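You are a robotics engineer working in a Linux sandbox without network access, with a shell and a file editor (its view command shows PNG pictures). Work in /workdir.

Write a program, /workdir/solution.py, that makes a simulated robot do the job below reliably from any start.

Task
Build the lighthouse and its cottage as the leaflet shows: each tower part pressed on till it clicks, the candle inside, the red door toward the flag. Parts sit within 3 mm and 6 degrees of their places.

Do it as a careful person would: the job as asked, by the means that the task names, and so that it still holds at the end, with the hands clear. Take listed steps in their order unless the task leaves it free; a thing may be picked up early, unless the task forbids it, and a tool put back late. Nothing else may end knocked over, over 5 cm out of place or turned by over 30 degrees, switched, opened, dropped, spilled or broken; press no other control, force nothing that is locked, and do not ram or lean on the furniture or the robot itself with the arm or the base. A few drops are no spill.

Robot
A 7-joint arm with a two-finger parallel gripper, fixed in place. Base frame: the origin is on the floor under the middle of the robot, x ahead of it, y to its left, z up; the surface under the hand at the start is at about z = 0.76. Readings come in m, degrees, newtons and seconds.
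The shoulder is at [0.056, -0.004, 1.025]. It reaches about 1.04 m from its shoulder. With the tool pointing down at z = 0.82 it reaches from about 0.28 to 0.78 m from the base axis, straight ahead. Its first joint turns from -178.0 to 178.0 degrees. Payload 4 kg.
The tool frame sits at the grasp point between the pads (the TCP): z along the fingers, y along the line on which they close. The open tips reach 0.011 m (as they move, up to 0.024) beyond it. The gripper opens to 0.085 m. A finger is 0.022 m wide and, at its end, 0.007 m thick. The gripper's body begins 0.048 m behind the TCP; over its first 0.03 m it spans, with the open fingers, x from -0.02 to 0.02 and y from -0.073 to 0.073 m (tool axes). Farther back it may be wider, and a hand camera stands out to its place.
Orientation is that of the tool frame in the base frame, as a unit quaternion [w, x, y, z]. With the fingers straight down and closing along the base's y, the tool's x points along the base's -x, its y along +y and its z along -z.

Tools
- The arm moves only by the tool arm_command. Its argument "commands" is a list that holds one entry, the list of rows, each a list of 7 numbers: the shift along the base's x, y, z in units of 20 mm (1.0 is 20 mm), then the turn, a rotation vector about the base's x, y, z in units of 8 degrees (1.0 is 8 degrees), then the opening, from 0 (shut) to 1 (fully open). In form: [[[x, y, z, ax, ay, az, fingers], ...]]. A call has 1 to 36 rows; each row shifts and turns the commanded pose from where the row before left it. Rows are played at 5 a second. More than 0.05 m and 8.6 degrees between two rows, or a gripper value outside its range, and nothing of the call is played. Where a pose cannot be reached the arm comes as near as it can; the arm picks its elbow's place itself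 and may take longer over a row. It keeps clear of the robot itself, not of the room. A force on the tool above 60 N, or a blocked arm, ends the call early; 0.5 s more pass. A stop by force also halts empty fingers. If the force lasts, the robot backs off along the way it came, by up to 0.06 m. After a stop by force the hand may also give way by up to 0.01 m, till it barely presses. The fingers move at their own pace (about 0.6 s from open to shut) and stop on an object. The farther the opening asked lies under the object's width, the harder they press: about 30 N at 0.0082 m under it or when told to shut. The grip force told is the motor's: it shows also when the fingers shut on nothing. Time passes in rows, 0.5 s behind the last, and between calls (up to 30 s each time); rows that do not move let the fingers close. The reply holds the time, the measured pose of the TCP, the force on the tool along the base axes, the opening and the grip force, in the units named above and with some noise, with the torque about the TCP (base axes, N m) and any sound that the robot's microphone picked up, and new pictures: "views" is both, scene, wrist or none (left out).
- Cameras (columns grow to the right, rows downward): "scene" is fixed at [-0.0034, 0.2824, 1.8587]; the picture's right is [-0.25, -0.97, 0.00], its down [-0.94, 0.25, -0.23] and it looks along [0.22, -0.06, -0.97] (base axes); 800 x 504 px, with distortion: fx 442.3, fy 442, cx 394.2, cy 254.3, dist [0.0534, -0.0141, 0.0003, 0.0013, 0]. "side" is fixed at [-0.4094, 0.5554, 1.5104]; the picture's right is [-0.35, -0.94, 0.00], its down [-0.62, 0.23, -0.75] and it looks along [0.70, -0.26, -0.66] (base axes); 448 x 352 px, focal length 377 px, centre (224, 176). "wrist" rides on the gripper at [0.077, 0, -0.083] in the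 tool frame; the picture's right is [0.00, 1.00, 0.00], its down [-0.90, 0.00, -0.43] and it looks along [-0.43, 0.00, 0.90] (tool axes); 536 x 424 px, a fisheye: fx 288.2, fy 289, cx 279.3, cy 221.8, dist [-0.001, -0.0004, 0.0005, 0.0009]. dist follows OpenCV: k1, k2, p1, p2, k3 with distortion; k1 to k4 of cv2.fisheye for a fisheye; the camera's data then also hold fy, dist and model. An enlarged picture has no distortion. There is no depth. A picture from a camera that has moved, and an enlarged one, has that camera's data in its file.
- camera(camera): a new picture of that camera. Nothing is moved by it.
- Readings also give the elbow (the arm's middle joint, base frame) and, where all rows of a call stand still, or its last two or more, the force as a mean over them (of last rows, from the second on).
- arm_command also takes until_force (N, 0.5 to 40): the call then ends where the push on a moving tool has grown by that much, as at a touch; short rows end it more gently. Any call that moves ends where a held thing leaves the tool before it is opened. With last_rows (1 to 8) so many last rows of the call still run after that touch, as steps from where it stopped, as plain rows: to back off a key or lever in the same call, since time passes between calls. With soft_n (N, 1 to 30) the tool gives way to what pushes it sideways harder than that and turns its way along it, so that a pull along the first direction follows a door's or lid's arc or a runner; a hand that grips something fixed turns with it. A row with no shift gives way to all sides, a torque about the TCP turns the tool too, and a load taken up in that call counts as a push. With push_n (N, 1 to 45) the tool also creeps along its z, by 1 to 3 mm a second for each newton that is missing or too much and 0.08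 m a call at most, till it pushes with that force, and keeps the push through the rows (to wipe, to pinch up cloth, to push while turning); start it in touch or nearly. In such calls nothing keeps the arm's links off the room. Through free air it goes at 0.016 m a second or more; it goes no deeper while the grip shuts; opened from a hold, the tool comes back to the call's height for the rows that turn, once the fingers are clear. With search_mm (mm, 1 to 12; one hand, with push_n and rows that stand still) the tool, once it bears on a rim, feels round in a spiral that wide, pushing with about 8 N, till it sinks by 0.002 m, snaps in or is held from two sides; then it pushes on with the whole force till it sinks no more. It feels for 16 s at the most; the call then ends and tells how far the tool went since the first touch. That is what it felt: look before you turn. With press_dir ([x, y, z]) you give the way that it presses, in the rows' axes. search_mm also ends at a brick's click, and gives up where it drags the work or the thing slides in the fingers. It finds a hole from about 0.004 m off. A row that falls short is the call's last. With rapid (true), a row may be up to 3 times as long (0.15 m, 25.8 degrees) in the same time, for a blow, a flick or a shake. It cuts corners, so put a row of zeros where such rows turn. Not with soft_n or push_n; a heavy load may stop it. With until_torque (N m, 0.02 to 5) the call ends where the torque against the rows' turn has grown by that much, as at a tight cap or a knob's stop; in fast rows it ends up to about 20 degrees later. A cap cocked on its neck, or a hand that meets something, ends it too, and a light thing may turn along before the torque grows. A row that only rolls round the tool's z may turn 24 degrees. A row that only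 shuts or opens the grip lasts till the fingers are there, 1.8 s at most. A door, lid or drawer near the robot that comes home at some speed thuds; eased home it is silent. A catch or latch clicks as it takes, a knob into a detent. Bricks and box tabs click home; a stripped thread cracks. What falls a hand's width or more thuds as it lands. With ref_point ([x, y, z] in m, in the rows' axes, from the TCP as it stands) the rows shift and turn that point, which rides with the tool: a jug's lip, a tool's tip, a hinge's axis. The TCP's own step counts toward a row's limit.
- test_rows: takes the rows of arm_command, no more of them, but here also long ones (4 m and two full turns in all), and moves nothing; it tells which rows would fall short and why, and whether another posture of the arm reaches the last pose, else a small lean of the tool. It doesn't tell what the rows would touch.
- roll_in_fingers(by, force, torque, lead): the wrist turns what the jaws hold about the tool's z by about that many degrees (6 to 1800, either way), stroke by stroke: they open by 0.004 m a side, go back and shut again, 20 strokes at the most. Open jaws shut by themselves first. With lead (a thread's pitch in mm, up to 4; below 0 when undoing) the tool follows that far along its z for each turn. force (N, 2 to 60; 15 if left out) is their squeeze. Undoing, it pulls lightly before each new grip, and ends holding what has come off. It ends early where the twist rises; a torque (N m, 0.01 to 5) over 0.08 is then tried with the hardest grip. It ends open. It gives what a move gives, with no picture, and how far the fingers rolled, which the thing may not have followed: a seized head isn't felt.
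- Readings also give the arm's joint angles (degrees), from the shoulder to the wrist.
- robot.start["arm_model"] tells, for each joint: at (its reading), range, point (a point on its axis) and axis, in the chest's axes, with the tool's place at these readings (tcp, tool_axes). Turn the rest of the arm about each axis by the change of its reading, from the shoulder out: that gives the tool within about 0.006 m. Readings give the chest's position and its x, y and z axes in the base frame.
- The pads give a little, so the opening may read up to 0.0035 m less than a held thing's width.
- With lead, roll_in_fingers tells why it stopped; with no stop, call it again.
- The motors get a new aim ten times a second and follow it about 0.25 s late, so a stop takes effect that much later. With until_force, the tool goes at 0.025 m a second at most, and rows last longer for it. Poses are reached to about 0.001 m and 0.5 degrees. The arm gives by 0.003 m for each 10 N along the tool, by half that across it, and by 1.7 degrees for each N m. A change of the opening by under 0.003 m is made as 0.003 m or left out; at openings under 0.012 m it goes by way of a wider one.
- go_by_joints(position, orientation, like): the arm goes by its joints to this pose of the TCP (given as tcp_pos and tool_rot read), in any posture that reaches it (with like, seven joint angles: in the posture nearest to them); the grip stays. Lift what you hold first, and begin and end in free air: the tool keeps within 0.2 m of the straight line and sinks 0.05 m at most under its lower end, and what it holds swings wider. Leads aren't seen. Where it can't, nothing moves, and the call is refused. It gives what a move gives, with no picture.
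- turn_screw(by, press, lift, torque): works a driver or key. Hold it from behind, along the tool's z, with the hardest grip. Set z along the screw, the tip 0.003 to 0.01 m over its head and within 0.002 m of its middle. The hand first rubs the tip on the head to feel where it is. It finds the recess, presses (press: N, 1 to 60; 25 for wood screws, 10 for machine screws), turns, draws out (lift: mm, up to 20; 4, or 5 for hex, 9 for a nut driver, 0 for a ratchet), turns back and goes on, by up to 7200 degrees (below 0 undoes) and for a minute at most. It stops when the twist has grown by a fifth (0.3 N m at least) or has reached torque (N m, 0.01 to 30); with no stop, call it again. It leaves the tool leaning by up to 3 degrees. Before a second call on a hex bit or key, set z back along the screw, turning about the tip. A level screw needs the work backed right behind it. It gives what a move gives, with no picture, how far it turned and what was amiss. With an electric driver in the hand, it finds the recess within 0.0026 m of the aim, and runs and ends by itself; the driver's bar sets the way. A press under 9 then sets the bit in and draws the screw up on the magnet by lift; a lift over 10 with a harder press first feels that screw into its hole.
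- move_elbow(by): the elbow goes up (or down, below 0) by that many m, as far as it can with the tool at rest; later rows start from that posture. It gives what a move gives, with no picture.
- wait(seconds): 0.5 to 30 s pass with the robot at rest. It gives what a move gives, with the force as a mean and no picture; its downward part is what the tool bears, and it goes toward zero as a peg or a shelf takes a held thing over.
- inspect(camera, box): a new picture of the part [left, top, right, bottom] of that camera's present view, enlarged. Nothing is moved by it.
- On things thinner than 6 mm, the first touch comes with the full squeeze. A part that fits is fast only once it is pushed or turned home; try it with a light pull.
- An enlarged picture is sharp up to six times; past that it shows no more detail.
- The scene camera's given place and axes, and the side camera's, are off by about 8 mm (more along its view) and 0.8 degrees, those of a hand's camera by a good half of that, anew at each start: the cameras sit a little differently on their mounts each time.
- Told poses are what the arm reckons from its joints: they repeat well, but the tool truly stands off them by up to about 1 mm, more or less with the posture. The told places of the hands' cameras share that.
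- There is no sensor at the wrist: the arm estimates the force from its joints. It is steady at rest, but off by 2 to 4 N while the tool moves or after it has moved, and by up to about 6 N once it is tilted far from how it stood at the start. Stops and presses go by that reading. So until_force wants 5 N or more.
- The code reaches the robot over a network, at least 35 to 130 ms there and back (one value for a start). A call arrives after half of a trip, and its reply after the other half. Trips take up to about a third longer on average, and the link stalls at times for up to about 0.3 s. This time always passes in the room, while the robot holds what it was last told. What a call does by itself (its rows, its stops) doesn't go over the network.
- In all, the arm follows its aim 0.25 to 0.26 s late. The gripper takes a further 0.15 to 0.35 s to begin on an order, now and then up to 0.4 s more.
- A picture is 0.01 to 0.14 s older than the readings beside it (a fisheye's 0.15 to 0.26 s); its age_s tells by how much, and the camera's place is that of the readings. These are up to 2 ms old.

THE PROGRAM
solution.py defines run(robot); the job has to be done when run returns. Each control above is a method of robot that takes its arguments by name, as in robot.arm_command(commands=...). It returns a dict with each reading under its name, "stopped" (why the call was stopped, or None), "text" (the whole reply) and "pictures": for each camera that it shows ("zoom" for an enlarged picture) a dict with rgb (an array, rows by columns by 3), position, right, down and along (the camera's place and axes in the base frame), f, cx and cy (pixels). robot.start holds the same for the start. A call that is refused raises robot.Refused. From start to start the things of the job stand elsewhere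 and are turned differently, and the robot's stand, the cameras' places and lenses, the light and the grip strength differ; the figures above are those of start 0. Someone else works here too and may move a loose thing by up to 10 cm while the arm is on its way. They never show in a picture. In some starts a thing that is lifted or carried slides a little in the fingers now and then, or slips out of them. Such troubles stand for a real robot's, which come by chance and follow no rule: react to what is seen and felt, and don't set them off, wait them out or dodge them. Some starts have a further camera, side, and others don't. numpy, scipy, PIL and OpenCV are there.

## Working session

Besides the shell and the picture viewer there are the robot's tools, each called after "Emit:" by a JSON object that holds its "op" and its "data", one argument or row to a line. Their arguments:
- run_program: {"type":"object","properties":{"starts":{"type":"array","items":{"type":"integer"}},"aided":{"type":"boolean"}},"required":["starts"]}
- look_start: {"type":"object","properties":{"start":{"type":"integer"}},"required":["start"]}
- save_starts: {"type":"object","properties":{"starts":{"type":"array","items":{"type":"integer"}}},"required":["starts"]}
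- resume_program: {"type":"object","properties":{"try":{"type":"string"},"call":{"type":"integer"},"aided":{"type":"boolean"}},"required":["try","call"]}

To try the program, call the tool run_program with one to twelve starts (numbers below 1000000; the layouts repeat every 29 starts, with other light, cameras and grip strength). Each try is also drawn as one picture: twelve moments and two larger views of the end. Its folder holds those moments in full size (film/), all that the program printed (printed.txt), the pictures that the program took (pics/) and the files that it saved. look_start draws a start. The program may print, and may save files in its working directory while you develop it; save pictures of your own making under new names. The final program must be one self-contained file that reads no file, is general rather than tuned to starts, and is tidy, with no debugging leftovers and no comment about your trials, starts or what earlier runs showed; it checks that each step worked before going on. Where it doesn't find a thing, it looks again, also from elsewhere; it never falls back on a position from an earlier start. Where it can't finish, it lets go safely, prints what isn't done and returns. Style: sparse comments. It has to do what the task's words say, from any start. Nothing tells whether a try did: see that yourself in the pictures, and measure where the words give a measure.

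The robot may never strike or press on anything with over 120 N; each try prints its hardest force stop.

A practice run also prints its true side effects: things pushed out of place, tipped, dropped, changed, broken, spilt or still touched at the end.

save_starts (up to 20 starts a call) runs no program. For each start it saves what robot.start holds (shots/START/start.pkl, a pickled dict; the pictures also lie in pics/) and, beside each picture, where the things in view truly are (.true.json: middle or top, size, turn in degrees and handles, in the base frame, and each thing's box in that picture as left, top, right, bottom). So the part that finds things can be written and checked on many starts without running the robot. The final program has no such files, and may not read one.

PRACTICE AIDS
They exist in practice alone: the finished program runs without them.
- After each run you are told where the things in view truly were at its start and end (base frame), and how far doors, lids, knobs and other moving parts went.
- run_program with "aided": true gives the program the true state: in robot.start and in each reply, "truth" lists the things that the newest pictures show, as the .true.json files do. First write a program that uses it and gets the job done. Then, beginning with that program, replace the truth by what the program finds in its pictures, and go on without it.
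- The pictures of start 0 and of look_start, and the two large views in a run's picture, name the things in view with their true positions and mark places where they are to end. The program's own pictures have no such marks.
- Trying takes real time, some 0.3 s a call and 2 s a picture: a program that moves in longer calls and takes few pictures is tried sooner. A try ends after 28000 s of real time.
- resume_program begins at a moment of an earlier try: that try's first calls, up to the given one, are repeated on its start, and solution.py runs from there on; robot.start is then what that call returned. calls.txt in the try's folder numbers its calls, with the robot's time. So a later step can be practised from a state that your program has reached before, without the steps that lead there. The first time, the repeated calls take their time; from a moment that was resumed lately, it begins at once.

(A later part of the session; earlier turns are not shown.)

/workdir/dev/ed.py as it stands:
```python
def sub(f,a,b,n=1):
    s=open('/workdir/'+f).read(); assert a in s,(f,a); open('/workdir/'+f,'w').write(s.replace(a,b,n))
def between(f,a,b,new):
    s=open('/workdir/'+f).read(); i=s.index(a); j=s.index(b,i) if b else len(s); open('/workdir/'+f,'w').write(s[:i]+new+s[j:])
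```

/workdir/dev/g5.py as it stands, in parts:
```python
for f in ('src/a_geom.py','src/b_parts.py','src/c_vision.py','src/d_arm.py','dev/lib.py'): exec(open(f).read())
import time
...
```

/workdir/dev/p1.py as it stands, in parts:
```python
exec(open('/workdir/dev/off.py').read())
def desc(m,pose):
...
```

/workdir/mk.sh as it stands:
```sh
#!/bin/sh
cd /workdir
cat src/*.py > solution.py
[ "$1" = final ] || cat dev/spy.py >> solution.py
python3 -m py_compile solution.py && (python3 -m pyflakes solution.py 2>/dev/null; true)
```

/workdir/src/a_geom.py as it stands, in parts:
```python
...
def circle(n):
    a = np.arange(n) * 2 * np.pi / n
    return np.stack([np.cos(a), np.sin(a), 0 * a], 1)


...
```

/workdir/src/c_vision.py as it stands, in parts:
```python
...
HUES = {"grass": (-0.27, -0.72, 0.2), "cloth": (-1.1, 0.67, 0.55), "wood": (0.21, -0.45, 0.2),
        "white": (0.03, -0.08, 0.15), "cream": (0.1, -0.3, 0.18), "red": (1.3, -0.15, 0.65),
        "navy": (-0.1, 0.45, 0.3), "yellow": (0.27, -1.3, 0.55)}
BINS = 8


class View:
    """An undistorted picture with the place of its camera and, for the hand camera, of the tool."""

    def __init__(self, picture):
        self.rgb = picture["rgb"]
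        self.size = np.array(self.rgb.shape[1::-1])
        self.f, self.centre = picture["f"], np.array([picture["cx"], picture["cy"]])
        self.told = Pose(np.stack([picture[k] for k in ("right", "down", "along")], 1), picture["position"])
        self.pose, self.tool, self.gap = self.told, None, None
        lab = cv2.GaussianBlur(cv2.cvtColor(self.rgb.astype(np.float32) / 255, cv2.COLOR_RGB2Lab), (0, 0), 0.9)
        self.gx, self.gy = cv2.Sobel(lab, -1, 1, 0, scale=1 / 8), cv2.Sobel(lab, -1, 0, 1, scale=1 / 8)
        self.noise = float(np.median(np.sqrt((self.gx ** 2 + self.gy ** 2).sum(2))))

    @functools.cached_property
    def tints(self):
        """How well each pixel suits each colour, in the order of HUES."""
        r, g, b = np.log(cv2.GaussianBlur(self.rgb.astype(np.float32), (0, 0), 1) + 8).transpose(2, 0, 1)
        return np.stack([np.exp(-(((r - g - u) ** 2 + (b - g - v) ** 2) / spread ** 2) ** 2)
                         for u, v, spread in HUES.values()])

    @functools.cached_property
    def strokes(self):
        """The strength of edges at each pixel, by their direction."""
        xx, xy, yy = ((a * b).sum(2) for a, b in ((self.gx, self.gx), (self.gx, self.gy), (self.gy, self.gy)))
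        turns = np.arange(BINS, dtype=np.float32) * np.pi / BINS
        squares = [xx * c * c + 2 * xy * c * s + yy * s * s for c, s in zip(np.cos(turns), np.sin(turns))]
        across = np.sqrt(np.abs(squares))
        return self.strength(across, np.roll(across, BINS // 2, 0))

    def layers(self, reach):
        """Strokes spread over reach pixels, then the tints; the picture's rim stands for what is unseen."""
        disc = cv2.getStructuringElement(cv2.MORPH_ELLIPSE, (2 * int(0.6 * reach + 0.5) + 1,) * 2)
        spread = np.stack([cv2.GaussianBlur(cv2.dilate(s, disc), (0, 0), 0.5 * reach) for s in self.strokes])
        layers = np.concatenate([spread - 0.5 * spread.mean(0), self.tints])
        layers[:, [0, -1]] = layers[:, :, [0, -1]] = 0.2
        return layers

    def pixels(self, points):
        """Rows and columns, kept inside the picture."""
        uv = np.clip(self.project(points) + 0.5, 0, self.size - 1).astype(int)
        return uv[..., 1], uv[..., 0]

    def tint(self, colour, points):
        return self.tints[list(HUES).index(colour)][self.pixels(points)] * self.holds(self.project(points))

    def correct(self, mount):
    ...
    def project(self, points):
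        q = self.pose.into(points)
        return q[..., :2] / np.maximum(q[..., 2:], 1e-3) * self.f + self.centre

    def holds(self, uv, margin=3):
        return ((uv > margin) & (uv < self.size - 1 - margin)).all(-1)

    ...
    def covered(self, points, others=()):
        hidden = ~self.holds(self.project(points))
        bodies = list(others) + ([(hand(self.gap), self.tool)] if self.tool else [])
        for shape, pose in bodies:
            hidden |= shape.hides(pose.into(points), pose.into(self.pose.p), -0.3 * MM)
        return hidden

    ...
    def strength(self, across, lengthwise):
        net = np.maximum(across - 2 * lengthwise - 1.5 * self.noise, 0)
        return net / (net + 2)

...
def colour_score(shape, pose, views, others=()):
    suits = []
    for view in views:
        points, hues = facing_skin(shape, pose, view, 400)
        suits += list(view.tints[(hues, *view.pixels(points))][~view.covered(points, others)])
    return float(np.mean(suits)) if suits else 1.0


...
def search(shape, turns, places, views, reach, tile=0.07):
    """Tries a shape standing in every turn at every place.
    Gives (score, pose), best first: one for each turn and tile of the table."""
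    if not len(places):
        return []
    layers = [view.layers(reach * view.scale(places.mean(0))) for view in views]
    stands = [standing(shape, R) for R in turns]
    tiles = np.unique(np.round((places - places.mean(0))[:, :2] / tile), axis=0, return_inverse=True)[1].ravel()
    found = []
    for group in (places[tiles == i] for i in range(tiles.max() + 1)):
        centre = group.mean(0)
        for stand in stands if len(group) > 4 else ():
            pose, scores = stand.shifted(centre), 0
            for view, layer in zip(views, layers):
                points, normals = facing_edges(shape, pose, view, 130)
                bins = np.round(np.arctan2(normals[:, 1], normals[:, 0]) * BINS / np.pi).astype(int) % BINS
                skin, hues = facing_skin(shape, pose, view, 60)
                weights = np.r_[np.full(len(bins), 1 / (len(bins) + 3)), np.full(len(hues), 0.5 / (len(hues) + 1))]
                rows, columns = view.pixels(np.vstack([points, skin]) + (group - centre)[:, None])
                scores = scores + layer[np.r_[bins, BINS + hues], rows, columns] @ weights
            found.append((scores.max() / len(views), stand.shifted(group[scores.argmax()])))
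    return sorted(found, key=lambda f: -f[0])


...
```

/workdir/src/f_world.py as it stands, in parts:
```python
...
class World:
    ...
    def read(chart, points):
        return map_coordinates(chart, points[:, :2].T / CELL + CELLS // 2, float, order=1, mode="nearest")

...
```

View /workdir/runs/037_start27/film.png

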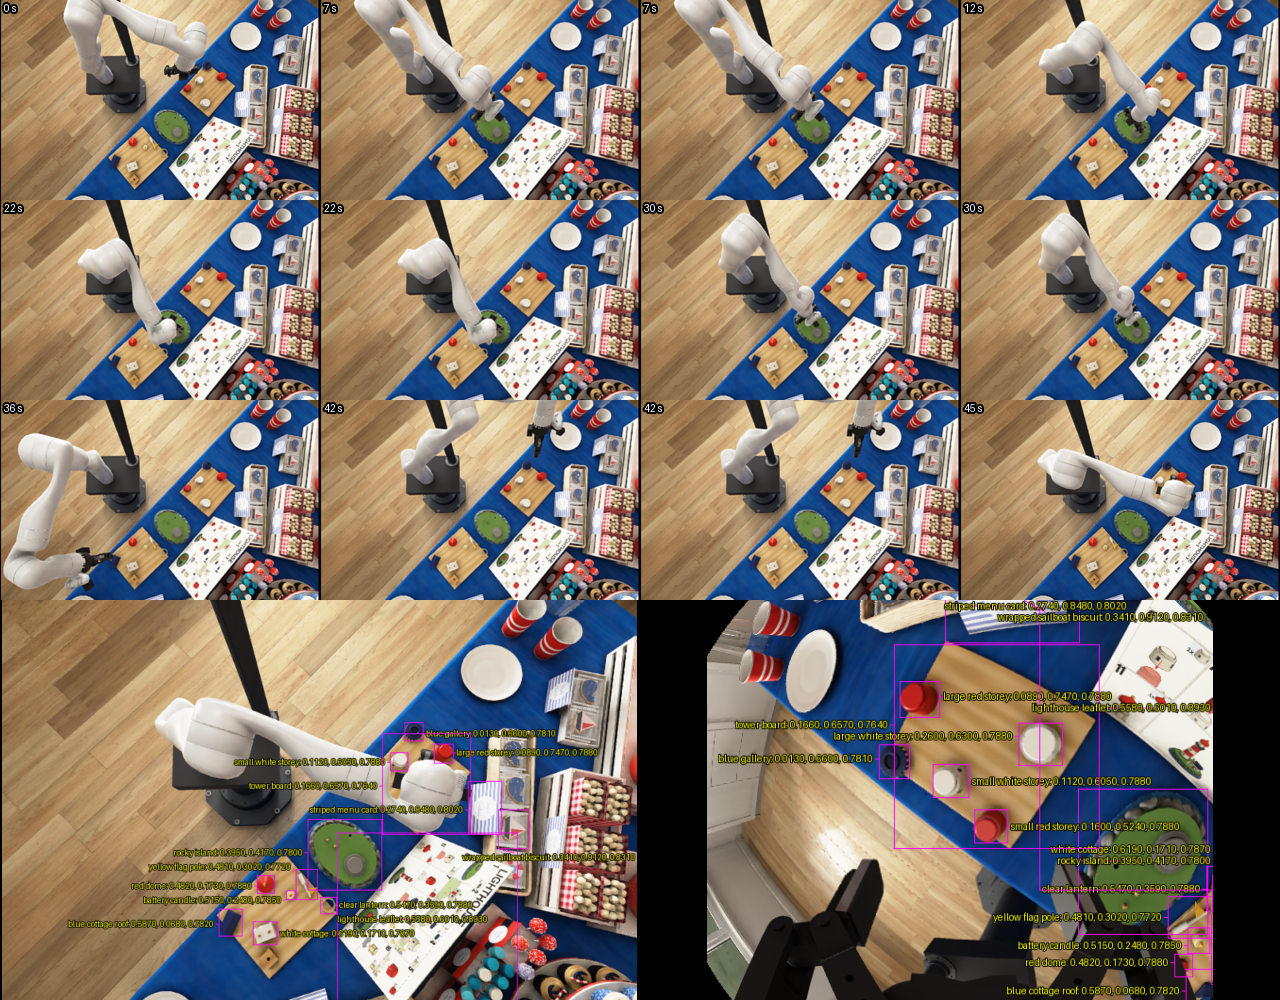

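Emit:
{"op": "save_starts", "data": {
  "starts": [27]
}}

```text
shots/27: start.pkl, pics/000_scene.true.json, pics/000_wrist.true.json, pics/000_side.true.json
```

```bash
cd /workdir && python3 dev/replay.py 037_start27 27 plan
```

```text
base 31.76171875
import 95.08984375
 inspect rss 101 peak 102 cpu 0.5
 inspect rss 138 peak 156 cpu 0.7
 inspect rss 153 peak 167 cpu 0.7
 inspect rss 215 peak 232 cpu 1.4
 inspect rss 259 peak 259 cpu 1.5
 inspect rss 286 peak 285 cpu 1.6
 inspect rss 312 peak 312 cpu 1.8
 inspect rss 253 peak 331 cpu 3.7
 inspect rss 253 peak 331 cpu 3.7
 inspect rss 289 peak 355 cpu 4.2
 inspect rss 289 peak 355 cpu 4.2
survey rss 225 peak 398 cpu 28.7
cottage [619.8 171.1 786.8]
flag [481.1 302.7 772. ]
roof [587.7  67.8 781.3]
large white storey [260.4 631.2 790.4]
large red storey [ 90.5 748.9 788.6]
small white storey [112.3 606.1 790.5]
small red storey [160.4 525.  790.3]
gallery [ 13.7 660.9 781.1]
candle [516.  248.8 783.8]
lantern [548.3 359.  788.1]
dome [482.6 173.4 787.2]
cottage rss 225 peak 398
flag rss 226 peak 398
roof rss 226 peak 398
large white storey rss 227 peak 398
large red storey rss 227 peak 398
small white storey rss 227 peak 398
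small red storey rss 227 peak 398
gallery rss 227 peak 398
candle rss 227 peak 398
lantern rss 227 peak 398
dome rss 227 peak 398
```

```bash
cd /workdir && rm -rf src_bak5 && cp -r src src_bak5 && cat > /tmp/e.py <<'EOF'
import sys; sys.path.insert(0,'/workdir/dev')
from ed import *
f='src/c_vision.py'
sub(f, """BINS = 8

""", """BINS = 8


def percent(shares):
    return np.rint(100 * shares).astype(np.int8)

""")
between(f, "    @functools.cached_property\n    def tints", "    def pixels(", '''    @functools.cached_property
    def tints(self):
        """How well each pixel suits each colour, in per cent and in the order of HUES."""
        r, g, b = np.log(cv2.GaussianBlur(self.rgb.astype(np.float32), (0, 0), 1) + 8).transpose(2, 0, 1)
        return np.stack([percent(np.exp(-(((r - g - u) ** 2 + (b - g - v) ** 2) / spread ** 2) ** 2))
                         for u, v, spread in HUES.values()])

    @functools.cached_property
    def strokes(self):
        """The strength of edges at each pixel, in per cent, by their direction."""
        xx, xy, yy = ((a * b).sum(2) for a, b in ((self.gx, self.gx), (self.gx, self.gy), (self.gy, self.gy)))
        across = [np.sqrt(np.abs(xx * c * c + 2 * xy * c * s + yy * s * s))
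                  for c, s, _ in circle(2 * BINS)[:BINS].tolist()]
        return np.stack([percent(self.strength(across[i], across[i - BINS // 2])) for i in range(BINS)])

    def layers(self, reach):
        """Strokes spread over reach pixels, then the tints; the picture's rim stands for what is unseen."""
        disc = cv2.getStructuringElement(cv2.MORPH_ELLIPSE, (2 * int(0.6 * reach + 0.5) + 1,) * 2)
        spread = [cv2.GaussianBlur(cv2.dilate(s / np.float32(100), disc), (0, 0), 0.5 * reach) for s in self.strokes]
        common = 0.5 * sum(spread) / BINS
        layers = np.stack([*(percent(s - common) for s in spread), *self.tints])
        layers[:, [0, -1]] = layers[:, :, [0, -1]] = 20
        return layers

''')
sub(f, "return self.tints[list(HUES).index(colour)][self.pixels(points)] * self.holds(self.project(points))",
       "return self.tints[list(HUES).index(colour)][self.pixels(points)] / 100 * self.holds(self.project(points))")
sub(f, "suits += list(view.tints[(hues, *view.pixels(points))][~view.covered(points, others)])",
       "suits += list(view.tints[(hues, *view.pixels(points))][~view.covered(points, others)] / 100)")
sub(f, "scores = scores + layer[np.r_[bins, BINS + hues], rows, columns] @ weights",
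       "scores = scores + layer[np.r_[bins, BINS + hues], rows, columns] @ weights / 100")
EOF
python3 /tmp/e.py; grep -n "\.tints\|\.strokes\|\.layers" src/*.py; ./mk.sh final; python3 dev/replay.py 037_start27 27
```

```text
src/c_vision.py:47:        spread = [cv2.GaussianBlur(cv2.dilate(s / np.float32(100), disc), (0, 0), 0.5 * reach) for s in self.strokes]
src/c_vision.py:49:        layers = np.stack([*(percent(s - common) for s in spread), *self.tints])
src/c_vision.py:59:        return self.tints[list(HUES).index(colour)][self.pixels(points)] / 100 * self.holds(self.project(points))
src/c_vision.py:204:        suits += list(view.tints[(hues, *view.pixels(points))][~view.covered(points, others)] / 100)
src/c_vision.py:218:    layers = [view.layers(reach * view.scale(places.mean(0))) for view in views]
base 31.625
import 94.8671875
 inspect rss 101 peak 102 cpu 0.5
 inspect rss 134 peak 134 cpu 0.7
 inspect rss 141 peak 141 cpu 0.7
 inspect rss 168 peak 168 cpu 1.3
 inspect rss 182 peak 182 cpu 1.4
 inspect rss 192 peak 192 cpu 1.5
 inspect rss 204 peak 204 cpu 1.6
 inspect rss 163 peak 215 cpu 3.6
 inspect rss 166 peak 215 cpu 3.6
 inspect rss 215 peak 262 cpu 4.1
 inspect rss 215 peak 262 cpu 4.1
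survey rss 224 peak 284 cpu 31.8
cottage [619.8 171.1 786.8]
flag [481.1 302.7 772. ]
roof [587.7  67.8 781.3]
large white storey [260.4 631.2 790.4]
large red storey [ 90.5 748.9 788.6]
small white storey [112.3 606.1 790.5]
small red storey [160.4 525.  790.3]
gallery [ 13.7 660.9 781.1]
candle [516.  248.8 783.8]
lantern [548.3 359.  788.1]
dome [482.6 173.4 787.2]
```

```bash
cd /workdir && cat > /tmp/m.py <<'EOF'
import sys,tracemalloc,functools
sys.path.insert(0,'/workdir'); import solution as S
tracemalloc.start()
best={}
def wrap(o,n):
    f=getattr(o,n)
    def g(*a,**k):
        c0=tracemalloc.get_traced_memory()[0]; tracemalloc.reset_peak()
        r=f(*a,**k); c,p=tracemalloc.get_traced_memory()
        if (p-c0)/1e6>best.get(n,(0,))[0]: best[n]=(round((p-c0)/1e6),round(c0/1e6))
        return r
    setattr(o,n,g)
wrap(S,'search'); wrap(S.World,'map_table'); wrap(S,'spot_grass'); wrap(S,'fit'); wrap(S.View,'__init__'); wrap(S.World,'floor')
sys.argv=['x','037_start27','27']
exec(open('/workdir/dev/replay.py').read())
print(best)
EOF
python3 /tmp/m.py | tail -1
```

```text
{'__init__': (24, 10), 'spot_grass': (13, 19), 'search': (76, 63), 'fit': (4, 58), 'map_table': (6, 33), 'floor': (37, 89)}
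```

```bash
cd /workdir && python3 - <<'EOF'
import glob,re,numpy as np,collections
E=collections.defaultdict(list)
for f in sorted(glob.glob('runs/03[2-5]_*/printed.txt')):
    late=False
    for l in open(f):
        if '== dome' in l: late=True
        m=re.search(r'confirm (.*?) True d\[(.*?)\] tilt (\S+)/(\S+) yaw (\S+)/(\S+?)( \(old\))? (\S+) seat \[(.*)\]',l)
        if m and not m[7]:
            n=m[1]; per={'flag':360,'cottage':360,'roof':180}.get(n,90 if 'white' in n else 0)
            if not per: continue
            e=(float(m[5])-float(m[6])+per/2)%per-per/2; s=[float(x) for x in m[9].split()]
            E[n+(' late' if late else '')].append((e,s[3],float(m[8]),f.split('/')[1]))
for n,v in E.items():
    e=np.array([x[0] for x in v]); y=np.array([x[1] for x in v])
    print(n,len(v),'err sd %.1f'%e.std(),sorted(collections.Counter(np.abs(e).round().tolist()).items()),'| yaw est',np.histogram(y,[0,1,2,2.5,3,3.5,6,999])[0])
    print('   ',[x for x in v if abs(x[0])>=3])
EOF
```

```text
cottage 24 err sd 0.6 [(0.0, 13), (1.0, 11)] | yaw est [24  0  0  0  0  0  0]
    []
flag 45 err sd 0.6 [(0.0, 29), (1.0, 16)] | yaw est [17  5  1  1  0  2 19]
    []
roof 24 err sd 0.6 [(0.0, 16), (1.0, 8)] | yaw est [24  0  0  0  0  0  0]
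    []
large white storey 26 err sd 0.6 [(0.0, 15), (1.0, 11)] | yaw est [19  4  0  0  1  2  0]
    []
small white storey 24 err sd 0.7 [(0.0, 13), (1.0, 11)] | yaw est [17  5  0  1  1  0  0]
    []
flag late 25 err sd 0.6 [(0.0, 15), (1.0, 10)] | yaw est [17  6  2  0  0  0  0]
    []
roof late 24 err sd 0.5 [(0.0, 17), (1.0, 7)] | yaw est [24  0  0  0  0  0  0]
    []
```

Emit:
{"op": "run_program", "data": {
  "starts": [607,604,601,602,603,605,606,600,608,587,591,593],
  "aided": true
}}

```text
start 607: the program ran to its end; ended at 998 s after 646 calls; force stops 0; side effects: none; picture: runs/039_start607/film.png
truly, at the start (base frame, m): rocky island middle [0.395, 0.417, 0.78], turned -132.0 degrees; battery candle middle [0.515, 0.248, 0.785], turned 82.0 degrees; white cottage middle [0.619, 0.171, 0.787], turned 108.0 degrees; blue cottage roof middle [0.587, 0.068, 0.782], turned 155.0 degrees; yellow flag pole middle [0.481, 0.302, 0.772], turned 115.0 degrees; large white storey middle [0.26, 0.63, 0.788], turned -42.0 degrees; large red storey middle [0.089, 0.747, 0.788], turned -94.0 degrees; small white storey middle [0.112, 0.605, 0.788], turned -149.0 degrees; small red storey middle [0.16, 0.524, 0.788], turned 175.0 degrees; blue gallery middle [0.013, 0.66, 0.781], turned 159.0 degrees; clear lantern middle [0.547, 0.359, 0.788], turned 25.0 degrees; red dome middle [0.482, 0.173, 0.788], turned -94.0 degrees; tower board middle [0.166, 0.657, 0.764], turned -44.0 degrees
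truly, at the end (base frame, m): rocky island middle [0.395, 0.417, 0.78], turned -132.0 degrees; battery candle middle [0.436, 0.445, 0.957], turned 100.0 degrees; white cottage middle [0.367, 0.376, 0.808], turned -131.0 degrees; blue cottage roof middle [0.367, 0.375, 0.833], turned 49.0 degrees; yellow flag pole middle [0.336, 0.425, 0.822], turned -131.0 degrees; large white storey middle [0.436, 0.445, 0.814], turned -42.0 degrees; large red storey middle [0.436, 0.445, 0.846], turned -135.0 degrees; small white storey middle [0.436, 0.445, 0.878], turned 138.0 degrees; small red storey middle [0.436, 0.445, 0.91], turned 149.0 degrees; blue gallery middle [0.436, 0.445, 0.935], turned 117.0 degrees; clear lantern middle [0.436, 0.445, 0.96], turned 43.0 degrees; red dome middle [0.436, 0.445, 0.99], turned -60.0 degrees; cottage board middle [0.571, 0.205, 0.775], turned -50.0 degrees; lighthouse leaflet middle [0.558, 0.601, 0.893], turned -45.0 degrees; tower board middle [0.166, 0.657, 0.764], turned -44.0 degrees

start 604: the program ran to its end; ended at 877 s after 565 calls; force stops 0; side effects: none; picture: runs/039_start604/film.png
truly, at the start (base frame, m): rocky island middle [0.417, 0.436, 0.78], turned -126.0 degrees; battery candle middle [0.573, 0.115, 0.785], turned -41.0 degrees; white cottage middle [0.624, 0.257, 0.787], turned 3.0 degrees; blue cottage roof middle [0.645, 0.105, 0.782], turned 60.0 degrees; yellow flag pole middle [0.799, 0.201, 0.776], turned -174.0 degrees; large white storey middle [0.281, 0.658, 0.788], turned -45.0 degrees; large red storey middle [0.067, 0.693, 0.788], turned -82.0 degrees; small white storey middle [0.128, 0.786, 0.788], turned 40.0 degrees; small red storey middle [0.211, 0.526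, 0.788], turned -22.0 degrees; blue gallery middle [0.154, 0.624, 0.781], turned -113.0 degrees; clear lantern middle [0.542, 0.324, 0.788], turned -1.0 degrees; red dome middle [0.543, 0.2, 0.788], turned 150.0 degrees; tower board middle [0.185, 0.669, 0.764], turned -45.0 degrees
truly, at the end (base frame, m): rocky island middle [0.417, 0.436, 0.78], turned -126.0 degrees; battery candle middle [0.455, 0.469, 0.957], turned -17.0 degrees; white cottage middle [0.394, 0.394, 0.808], turned -126.0 degrees; blue cottage roof middle [0.394, 0.393, 0.833], turned 54.0 degrees; yellow flag pole middle [0.358, 0.439, 0.822], turned -125.0 degrees; large white storey middle [0.455, 0.468, 0.813], turned -35.0 degrees; large red storey middle [0.455, 0.469, 0.845], turned -133.0 degrees; small white storey middle [0.455, 0.469, 0.878], turned -36.0 degrees; small red storey middle [0.455, 0.469, 0.91], turned -58.0 degrees; blue gallery middle [0.455, 0.469, 0.935], turned -149.0 degrees; clear lantern middle [0.455, 0.469, 0.959], turned 8.0 degrees; red dome middle [0.455, 0.469, 0.989], turned 174.0 degrees; cottage board middle [0.616, 0.239, 0.775], turned -46.0 degrees; lighthouse leaflet middle [0.594, 0.636, 0.893], turned -45.0 degrees; tower board middle [0.185, 0.669, 0.764], turned -45.0 degrees

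start 601: the program ran to its end; ended at 941 s after 606 calls; force stops 0; side effects: none; picture: runs/039_start601/film.png
truly, at the start (base frame, m): rocky island middle [0.419, 0.288, 0.78], turned -137.0 degrees; battery candle middle [0.781, 0.104, 0.785], turned 24.0 degrees; white cottage middle [0.624, 0.112, 0.787], turned 141.0 degrees; blue cottage roof middle [0.722, -0.074, 0.78], turned -31.0 degrees; yellow flag pole middle [0.756, 0.205, 0.764], turned 35.0 degrees; large white storey middle [0.324, 0.46, 0.788], turned 67.0 degrees; large red storey middle [0.099, 0.549, 0.788], turned 56.0 degrees; small white storey middle [0.157, 0.638, 0.786], turned 128.0 degrees; small red storey middle [0.147, 0.416, 0.788], turned -159.0 degrees; blue gallery middle [0.222, 0.503, 0.781], turned -48.0 degrees; clear lantern middle [0.582, 0.163, 0.788], turned 35.0 degrees; red dome middle [0.588, 0.05, 0.788], turned 120.0 degrees; cottage board middle [0.655, 0.069, 0.775], turned -45.0 degrees
truly, at the end (base frame, m): rocky island middle [0.419, 0.288, 0.78], turned -137.0 degrees; battery candle middle [0.462, 0.312, 0.957], turned -9.0 degrees; white cottage middle [0.387, 0.251, 0.808], turned -138.0 degrees; blue cottage roof middle [0.387, 0.251, 0.833], turned -138.0 degrees; yellow flag pole middle [0.361, 0.303, 0.822], turned -137.0 degrees; large white storey middle [0.462, 0.312, 0.814], turned 43.0 degrees; large red storey middle [0.462, 0.312, 0.846], turned 8.0 degrees; small white storey middle [0.462, 0.312, 0.878], turned 45.0 degrees; small red storey middle [0.462, 0.312, 0.91], turned 154.0 degrees; blue gallery middle [0.462, 0.312, 0.935], turned -80.0 degrees; clear lantern middle [0.462, 0.312, 0.959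], turned 46.0 degrees; red dome middle [0.462, 0.312, 0.99], turned 125.0 degrees; cottage board middle [0.655, 0.069, 0.775], turned -45.0 degrees; tower board middle [0.222, 0.503, 0.764], turned -48.0 degrees; lighthouse leaflet middle [0.629, 0.459, 0.893], turned -45.0 degrees

start 602: the program ran to its end; ended at 1019 s after 683 calls; force stops 0; side effects: none; picture: runs/039_start602/film.png
truly, at the start (base frame, m): rocky island middle [0.35, 0.418, 0.78], turned -161.0 degrees; battery candle middle [0.57, 0.359, 0.785], turned 75.0 degrees; white cottage middle [0.574, 0.242, 0.787], turned -120.0 degrees; blue cottage roof middle [0.726, 0.145, 0.779], turned 41.0 degrees; yellow flag pole middle [0.619, 0.182, 0.773], turned -43.0 degrees; large white storey middle [0.145, 0.65, 0.788], turned -171.0 degrees; large red storey middle [0.051, 0.736, 0.788], turned 72.0 degrees; small white storey middle [0.205, 0.574, 0.788], turned 75.0 degrees; small red storey middle [0.041, 0.596, 0.788], turned 122.0 degrees; blue gallery middle [0.11, 0.532, 0.781], turned -14.0 degrees; clear lantern middle [0.529, 0.321, 0.788], turned 149.0 degrees; red dome middle [0.427, 0.188, 0.787], turned 12.0 degrees; tower board middle [0.109, 0.656, 0.764], turned -44.0 degrees
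truly, at the end (base frame, m): rocky island middle [0.35, 0.418, 0.78], turned -161.0 degrees; battery candle middle [0.4, 0.423, 0.957], turned 94.0 degrees; white cottage middle [0.307, 0.397, 0.808], turned -161.0 degrees; blue cottage roof middle [0.307, 0.397, 0.833], turned -161.0 degrees; yellow flag pole middle [0.303, 0.455, 0.822], turned -161.0 degrees; large white storey middle [0.4, 0.423, 0.814], turned -161.0 degrees; large red storey middle [0.4, 0.423, 0.846], turned 32.0 degrees; small white storey middle [0.4, 0.423, 0.878], turned 19.0 degrees; small red storey middle [0.4, 0.423, 0.91], turned 80.0 degrees; blue gallery middle [0.4, 0.423, 0.935], turned -40.0 degrees; clear lantern middle [0.4, 0.423, 0.96], turned 168.0 degrees; red dome middle [0.4, 0.423, 0.99], turned 34.0 degrees; cottage board middle [0.585, 0.21, 0.775], turned -45.0 degrees; lighthouse leaflet middle [0.558, 0.601, 0.893], turned -45.0 degrees; tower board middle [0.109, 0.656, 0.764], turned -44.0 degrees

start 603: the program ran to its end; ended at 916 s after 576 calls; force stops 0; side effects: none; picture: runs/039_start603/film.png
truly, at the start (base frame, m): rocky island middle [0.446, 0.35, 0.78], turned 42.0 degrees; battery candle middle [0.542, 0.209, 0.785], turned 2.0 degrees; white cottage middle [0.71, 0.142, 0.787], turned -120.0 degrees; blue cottage roof middle [0.671, -0.039, 0.782], turned 87.0 degrees; yellow flag pole middle [0.803, 0.126, 0.773], turned 168.0 degrees; large white storey middle [0.305, 0.574, 0.788], turned -45.0 degrees; large red storey middle [0.115, 0.545, 0.788], turned -65.0 degrees; small white storey middle [0.297, 0.465, 0.786], turned 122.0 degrees; small red storey middle [0.21, 0.397, 0.784], turned -83.0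 degrees; blue gallery middle [0.211, 0.616, 0.781], turned 101.0 degrees; clear lantern middle [0.699, 0.231, 0.788], turned -55.0 degrees; red dome middle [0.655, 0.085, 0.788], turned 52.0 degrees; tower board middle [0.21, 0.585, 0.764], turned -45.0 degrees
truly, at the end (base frame, m): rocky island middle [0.446, 0.35, 0.78], turned 42.0 degrees; battery candle middle [0.403, 0.326, 0.957], turned 29.0 degrees; white cottage middle [0.478, 0.387, 0.808], turned 42.0 degrees; blue cottage roof middle [0.478, 0.386, 0.833], turned 42.0 degrees; yellow flag pole middle [0.503, 0.335, 0.822], turned 45.0 degrees; large white storey middle [0.402, 0.326, 0.814], turned -47.0 degrees; large red storey middle [0.402, 0.326, 0.846], turned -98.0 degrees; small white storey middle [0.402, 0.326, 0.878], turned 45.0 degrees; small red storey middle [0.402, 0.326, 0.91], turned -103.0 degrees; blue gallery middle [0.402, 0.326, 0.935], turned 66.0 degrees; clear lantern middle [0.402, 0.326, 0.96], turned -28.0 degrees; red dome middle [0.402, 0.326, 0.99], turned 94.0 degrees; lighthouse leaflet middle [0.629, 0.53, 0.893], turned -45.0 degrees; cottage board middle [0.656, 0.136, 0.775], turned -45.0 degrees; tower board middle [0.21, 0.585, 0.764], turned -45.0 degrees

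start 605: the program ran to its end; ended at 1092 s after 711 calls; force stops 0; side effects: none; picture: runs/039_start605/film.png
truly, at the start (base frame, m): rocky island middle [0.365, 0.413, 0.78], turned -138.0 degrees; battery candle middle [0.518, 0.373, 0.772], turned 43.0 degrees; white cottage middle [0.625, 0.302, 0.787], turned 145.0 degrees; blue cottage roof middle [0.63, 0.112, 0.782], turned 16.0 degrees; yellow flag pole middle [0.703, 0.151, 0.77], turned 54.0 degrees; large white storey middle [0.206, 0.605, 0.788], turned 121.0 degrees; large red storey middle [-0.006, 0.706, 0.786], turned 40.0 degrees; small white storey middle [0.126, 0.743, 0.788], turned -44.0 degrees; small red storey middle [0.109, 0.546, 0.788], turned 119.0 degrees; blue gallery middle [0.139, 0.647, 0.781], turned -44.0 degrees; clear lantern middle [0.446, 0.279, 0.786], turned 32.0 degrees; red dome middle [0.473, 0.167, 0.788], turned -102.0 degrees; cottage board middle [0.585, 0.212, 0.775], turned -46.0 degrees; striped menu card middle [0.835, 0.264, 0.799], turned -76.0 degrees
truly, at the end (base frame, m): rocky island middle [0.366, 0.413, 0.78], turned -138.0 degrees; battery candle middle [0.41, 0.436, 0.957], turned 41.0 degrees; white cottage middle [0.333, 0.376, 0.808], turned -138.0 degrees; blue cottage roof middle [0.333, 0.376, 0.833], turned -138.0 degrees; yellow flag pole middle [0.308, 0.428, 0.822], turned -138.0 degrees; large white storey middle [0.409, 0.436, 0.813], turned 132.0 degrees; large red storey middle [0.409, 0.436, 0.846], turned -40.0 degrees; small white storey middle [0.409, 0.436, 0.878], turned -49.0 degrees; small red storey middle [0.409, 0.436, 0.91], turned 86.0 degrees; blue gallery middle [0.409, 0.436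, 0.935], turned -40.0 degrees; clear lantern middle [0.409, 0.436, 0.959], turned 118.0 degrees; red dome middle [0.409, 0.436, 0.99], turned -75.0 degrees; cottage board middle [0.585, 0.212, 0.775], turned -46.0 degrees; lighthouse leaflet middle [0.558, 0.601, 0.893], turned -45.0 degrees; tower board middle [0.139, 0.647, 0.764], turned -44.0 degrees

start 606: the program ran to its end; ended at 811 s after 422 calls; force stops 0; side effects: none; picture: runs/039_start606/film.png
truly, at the start (base frame, m): rocky island middle [0.471, 0.424, 0.78], turned -139.0 degrees; battery candle middle [0.811, 0.142, 0.785], turned 23.0 degrees; white cottage middle [0.718, 0.222, 0.787], turned -138.0 degrees; blue cottage roof middle [0.758, 0.104, 0.782], turned 54.0 degrees; yellow flag pole middle [0.64, 0.319, 0.77], turned -142.0 degrees; large white storey middle [0.348, 0.602, 0.788], turned 47.0 degrees; large red storey middle [0.149, 0.636, 0.788], turned -87.0 degrees; small white storey middle [0.194, 0.779, 0.787], turned 50.0 degrees; small red storey middle [0.263, 0.54, 0.788], turned 4.0 degrees; blue gallery middle [0.278, 0.662, 0.781], turned -47.0 degrees; clear lantern middle [0.81, 0.217, 0.788], turned -150.0 degrees; red dome middle [0.644, 0.145, 0.788], turned -78.0 degrees; cottage board middle [0.718, 0.211, 0.775], turned -51.0 degrees
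truly, at the end (base frame, m): rocky island middle [0.471, 0.423, 0.78], turned -139.0 degrees; battery candle middle [0.811, 0.142, 0.785], turned 23.0 degrees; white cottage middle [0.438, 0.387, 0.808], turned -139.0 degrees; blue cottage roof middle [0.758, 0.104, 0.782], turned 54.0 degrees; yellow flag pole middle [0.357, 0.386, 0.78], turned -73.0 degrees; large white storey middle [0.348, 0.602, 0.788], turned 47.0 degrees; large red storey middle [0.149, 0.636, 0.788], turned -87.0 degrees; small white storey middle [0.194, 0.779, 0.787], turned 50.0 degrees; small red storey middle [0.263, 0.54, 0.788], turned 4.0 degrees; blue gallery middle [0.278, 0.662, 0.781], turned -47.0 degrees; clear lantern middle [0.81, 0.217, 0.788], turned -150.0 degrees; red dome middle [0.644, 0.145, 0.788], turned -78.0 degrees; tower board middle [0.278, 0.662, 0.764], turned -47.0 degrees; wrapped whale biscuit middle [0.247, 0.951, 0.813], turned -9.0 degrees; wrapped whale biscuit middle [0.248, 0.953, 0.795], turned -11.0 degrees; wrapped whale biscuit middle [0.366, 0.934, 0.831], turned -8.0 degrees

start 600: the program ran to its end; ended at 850 s after 564 calls; force stops 0; side effects: none; picture: runs/039_start600/film.png
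truly, at the start (base frame, m): rocky island middle [0.477, 0.385, 0.78], turned -45.0 degrees; battery candle middle [0.613, 0.181, 0.785], turned -175.0 degrees; white cottage middle [0.661, 0.142, 0.787], turned 58.0 degrees; blue cottage roof middle [0.767, 0.095, 0.782], turned -165.0 degrees; yellow flag pole middle [0.632, 0.053, 0.77], turned -65.0 degrees; large white storey middle [0.326, 0.529, 0.788], turned 145.0 degrees; large red storey middle [0.184, 0.588, 0.788], turned -67.0 degrees; small white storey middle [0.194, 0.718, 0.788], turned -137.0 degrees; small red storey middle [0.219, 0.482, 0.788], turned 127.0 degrees; blue gallery middle [0.237, 0.651, 0.781], turned -131.0 degrees; clear lantern middle [0.576, 0.237, 0.788], turned 55.0 degrees; red dome middle [0.68, 0.277, 0.788], turned -141.0 degrees; tower board middle [0.234, 0.624, 0.764], turned -43.0 degrees
truly, at the end (base frame, m): rocky island middle [0.477, 0.385, 0.78], turned -45.0 degrees; battery candle middle [0.452, 0.428, 0.957], turned -145.0 degrees; white cottage middle [0.516, 0.355, 0.808], turned -46.0 degrees; blue cottage roof middle [0.515, 0.355, 0.833], turned -46.0 degrees; yellow flag pole middle [0.465, 0.327, 0.822], turned -43.0 degrees; large white storey middle [0.452, 0.428, 0.814], turned 134.0 degrees; large red storey middle [0.452, 0.428, 0.846], turned -71.0 degrees; small white storey middle [0.452, 0.428, 0.878], turned -136.0 degrees; small red storey middle [0.452, 0.428, 0.91], turned 113.0 degrees; blue gallery middle [0.452, 0.428, 0.935], turned -162.0 degrees; clear lantern middle [0.452, 0.428, 0.96], turned 89.0 degrees; red dome middle [0.452, 0.428, 0.99], turned -112.0 degrees; cottage board middle [0.687, 0.17, 0.775], turned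 -43.0 degrees; lighthouse leaflet middle [0.664, 0.566, 0.893], turned -45.0 degrees; tower board middle [0.234, 0.624, 0.764], turned -43.0 degrees

start 608: the program ran to its end; ended at 896 s after 574 calls; force stops 0; side effects: none; picture: runs/039_start608/film.png
truly, at the start (base frame, m): rocky island middle [0.53, 0.383, 0.78], turned -33.0 degrees; battery candle middle [0.673, 0.154, 0.785], turned -88.0 degrees; white cottage middle [0.801, 0.138, 0.787], turned 173.0 degrees; blue cottage roof middle [0.761, 0.04, 0.782], turned 116.0 degrees; yellow flag pole middle [0.636, 0.211, 0.77], turned -133.0 degrees; large white storey middle [0.137, 0.644, 0.785], turned 158.0 degrees; large red storey middle [0.364, 0.497, 0.788], turned -70.0 degrees; small white storey middle [0.272, 0.73, 0.788], turned 29.0 degrees; small red storey middle [0.295, 0.55, 0.788], turned 115.0 degrees; blue gallery middle [0.32, 0.662, 0.781], turned -67.0 degrees; clear lantern middle [0.771, 0.299, 0.788], turned 170.0 degrees; red dome middle [0.714, 0.212, 0.788], turned -31.0 degrees
truly, at the end (base frame, m): rocky island middle [0.53, 0.383, 0.78], turned -33.0 degrees; battery candle middle [0.496, 0.42, 0.957], turned -62.0 degrees; white cottage middle [0.574, 0.362, 0.808], turned -33.0 degrees; blue cottage roof middle [0.575, 0.362, 0.833], turned 146.0 degrees; yellow flag pole middle [0.53, 0.324, 0.822], turned -33.0 degrees; large white storey middle [0.496, 0.42, 0.814], turned 57.0 degrees; large red storey middle [0.496, 0.42, 0.846], turned -88.0 degrees; small white storey middle [0.496, 0.42, 0.878], turned -33.0 degrees; small red storey middle [0.496, 0.42, 0.91], turned 97.0 degrees; blue gallery middle [0.496, 0.42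, 0.935], turned -99.0 degrees; clear lantern middle [0.496, 0.42, 0.96], turned -163.0 degrees; red dome middle [0.496, 0.42, 0.99], turned -3.0 degrees; cottage board middle [0.765, 0.175, 0.775], turned -44.0 degrees; lighthouse leaflet middle [0.735, 0.566, 0.893], turned -45.0 degrees; tower board middle [0.321, 0.631, 0.764], turned -44.0 degrees

start 587: the program ran to its end; ended at 860 s after 565 calls; force stops 0; side effects: none; picture: runs/039_start587/film.png
truly, at the start (base frame, m): rocky island middle [0.526, 0.366, 0.78], turned -44.0 degrees; battery candle middle [0.769, 0.211, 0.785], turned -67.0 degrees; white cottage middle [0.742, 0.156, 0.787], turned -65.0 degrees; blue cottage roof middle [0.73, 0.024, 0.782], turned -136.0 degrees; yellow flag pole middle [0.575, 0.141, 0.77], turned -69.0 degrees; large white storey middle [0.423, 0.532, 0.787], turned -128.0 degrees; large red storey middle [0.121, 0.629, 0.786], turned -57.0 degrees; small white storey middle [0.234, 0.679, 0.788], turned 90.0 degrees; small red storey middle [0.201, 0.533, 0.788], turned -173.0 degrees; blue gallery middle [0.323, 0.455, 0.781], turned 35.0 degrees; clear lantern middle [0.698, 0.254, 0.788], turned -91.0 degrees; red dome middle [0.661, 0.065, 0.788], turned -53.0 degrees; cottage board middle [0.734, 0.135, 0.775], turned -47.0 degrees
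truly, at the end (base frame, m): rocky island middle [0.528, 0.367, 0.78], turned -43.0 degrees; battery candle middle [0.501, 0.409, 0.957], turned -35.0 degrees; white cottage middle [0.568, 0.338, 0.808], turned -43.0 degrees; blue cottage roof middle [0.568, 0.338, 0.833], turned -43.0 degrees; yellow flag pole middle [0.517, 0.309, 0.822], turned -44.0 degrees; large white storey middle [0.501, 0.409, 0.814], turned 137.0 degrees; large red storey middle [0.501, 0.409, 0.846], turned -157.0 degrees; small white storey middle [0.501, 0.409, 0.878], turned 47.0 degrees; small red storey middle [0.501, 0.409, 0.91], turned 159.0 degrees; blue gallery middle [0.501, 0.409, 0.935], turned 7.0 degrees; clear lantern middle [0.501, 0.409, 0.96], turned -59.0 degrees; red dome middle [0.501, 0.409, 0.99], turned -5.0 degrees; lighthouse leaflet middle [0.7, 0.53, 0.893], turned -45.0 degrees; cottage board middle [0.734, 0.135, 0.775], turned -47.0 degrees; tower board middle [0.283, 0.592, 0.764], turned -42.0 degrees

start 591: the program ran to its end; ended at 805 s after 523 calls; force stops 0; side effects: none; picture: runs/039_start591/film.png
truly, at the start (base frame, m): rocky island middle [0.45, 0.385, 0.78], turned -103.0 degrees; battery candle middle [0.713, 0.015, 0.785], turned 92.0 degrees; white cottage middle [0.544, 0.184, 0.787], turned -98.0 degrees; blue cottage roof middle [0.743, 0.121, 0.782], turned 135.0 degrees; yellow flag pole middle [0.662, 0.21, 0.773], turned -83.0 degrees; large white storey middle [0.33, 0.548, 0.788], turned -148.0 degrees; large red storey middle [0.152, 0.663, 0.788], turned 103.0 degrees; small white storey middle [0.184, 0.58, 0.788], turned -53.0 degrees; small red storey middle [0.213, 0.484, 0.788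], turned 103.0 degrees; blue gallery middle [0.245, 0.62, 0.781], turned -45.0 degrees; clear lantern middle [0.632, 0.319, 0.786], turned 143.0 degrees; red dome middle [0.754, 0.231, 0.788], turned 157.0 degrees; tower board middle [0.245, 0.62, 0.764], turned -45.0 degrees
truly, at the end (base frame, m): rocky island middle [0.45, 0.385, 0.78], turned -103.0 degrees; battery candle middle [0.473, 0.429, 0.957], turned 144.0 degrees; white cottage middle [0.445, 0.335, 0.808], turned -103.0 degrees; blue cottage roof middle [0.445, 0.336, 0.833], turned 76.0 degrees; yellow flag pole middle [0.394, 0.364, 0.822], turned -103.0 degrees; large white storey middle [0.473, 0.429, 0.814], turned 168.0 degrees; large red storey middle [0.473, 0.429, 0.846], turned 75.0 degrees; small white storey middle [0.473, 0.429, 0.878], turned -105.0 degrees; small red storey middle [0.473, 0.429, 0.91], turned 90.0 degrees; blue gallery middle [0.473, 0.429, 0.935], turned -77.0 degrees; clear lantern middle [0.473, 0.429, 0.96], turned -125.0 degrees; red dome middle [0.473, 0.429, 0.99], turned -171.0 degrees; cottage board middle [0.691, 0.175, 0.775], turned -45.0 degrees; lighthouse leaflet middle [0.664, 0.565, 0.893], turned -45.0 degrees; tower board middle [0.245, 0.62, 0.764], turned -45.0 degrees

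start 593: the program ran to its end; ended at 869 s after 589 calls; force stops 0; side effects: none; picture: runs/039_start593/film.png
truly, at the start (base frame, m): rocky island middle [0.399, 0.367, 0.78], turned 148.0 degrees; battery candle middle [0.638, 0.091, 0.785], turned 40.0 degrees; white cottage middle [0.624, 0.316, 0.787], turned -12.0 degrees; blue cottage roof middle [0.673, 0.038, 0.782], turned -126.0 degrees; yellow flag pole middle [0.58, 0.082, 0.773], turned 83.0 degrees; large white storey middle [0.188, 0.43, 0.784], turned 27.0 degrees; large red storey middle [0.022, 0.593, 0.787], turned -44.0 degrees; small white storey middle [0.139, 0.73, 0.788], turned 57.0 degrees; small red storey middle [0.109, 0.55, 0.788], turned -126.0 degrees; blue gallery middle [0.174, 0.62, 0.781], turned -45.0 degrees; clear lantern middle [0.527, 0.243, 0.788], turned -44.0 degrees; red dome middle [0.6, 0.169, 0.788], turned 69.0 degrees; tower board middle [0.174, 0.62, 0.764], turned -45.0 degrees
truly, at the end (base frame, m): rocky island middle [0.4, 0.368, 0.78], turned 148.0 degrees; battery candle middle [0.434, 0.332, 0.957], turned 67.0 degrees; white cottage middle [0.355, 0.389, 0.808], turned 148.0 degrees; blue cottage roof middle [0.355, 0.389, 0.833], turned -32.0 degrees; yellow flag pole middle [0.399, 0.428, 0.822], turned 147.0 degrees; large white storey middle [0.434, 0.332, 0.813], turned -32.0 degrees; large red storey middle [0.434, 0.332, 0.845], turned -43.0 degrees; small white storey middle [0.434, 0.332, 0.878], turned 57.0 degrees; small red storey middle [0.434, 0.332, 0.91], turned -159.0 degrees; blue gallery middle [0.434, 0.332, 0.935], turned -78.0 degrees; clear lantern middle [0.434, 0.332, 0.959], turned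 -32.0 degrees; red dome middle [0.434, 0.332, 0.989], turned 96.0 degrees; lighthouse leaflet middle [0.594, 0.566, 0.893], turned -45.0 degrees; cottage board middle [0.62, 0.175, 0.775], turned -45.0 degrees; tower board middle [0.174, 0.62, 0.764], turned -45.0 degrees
```

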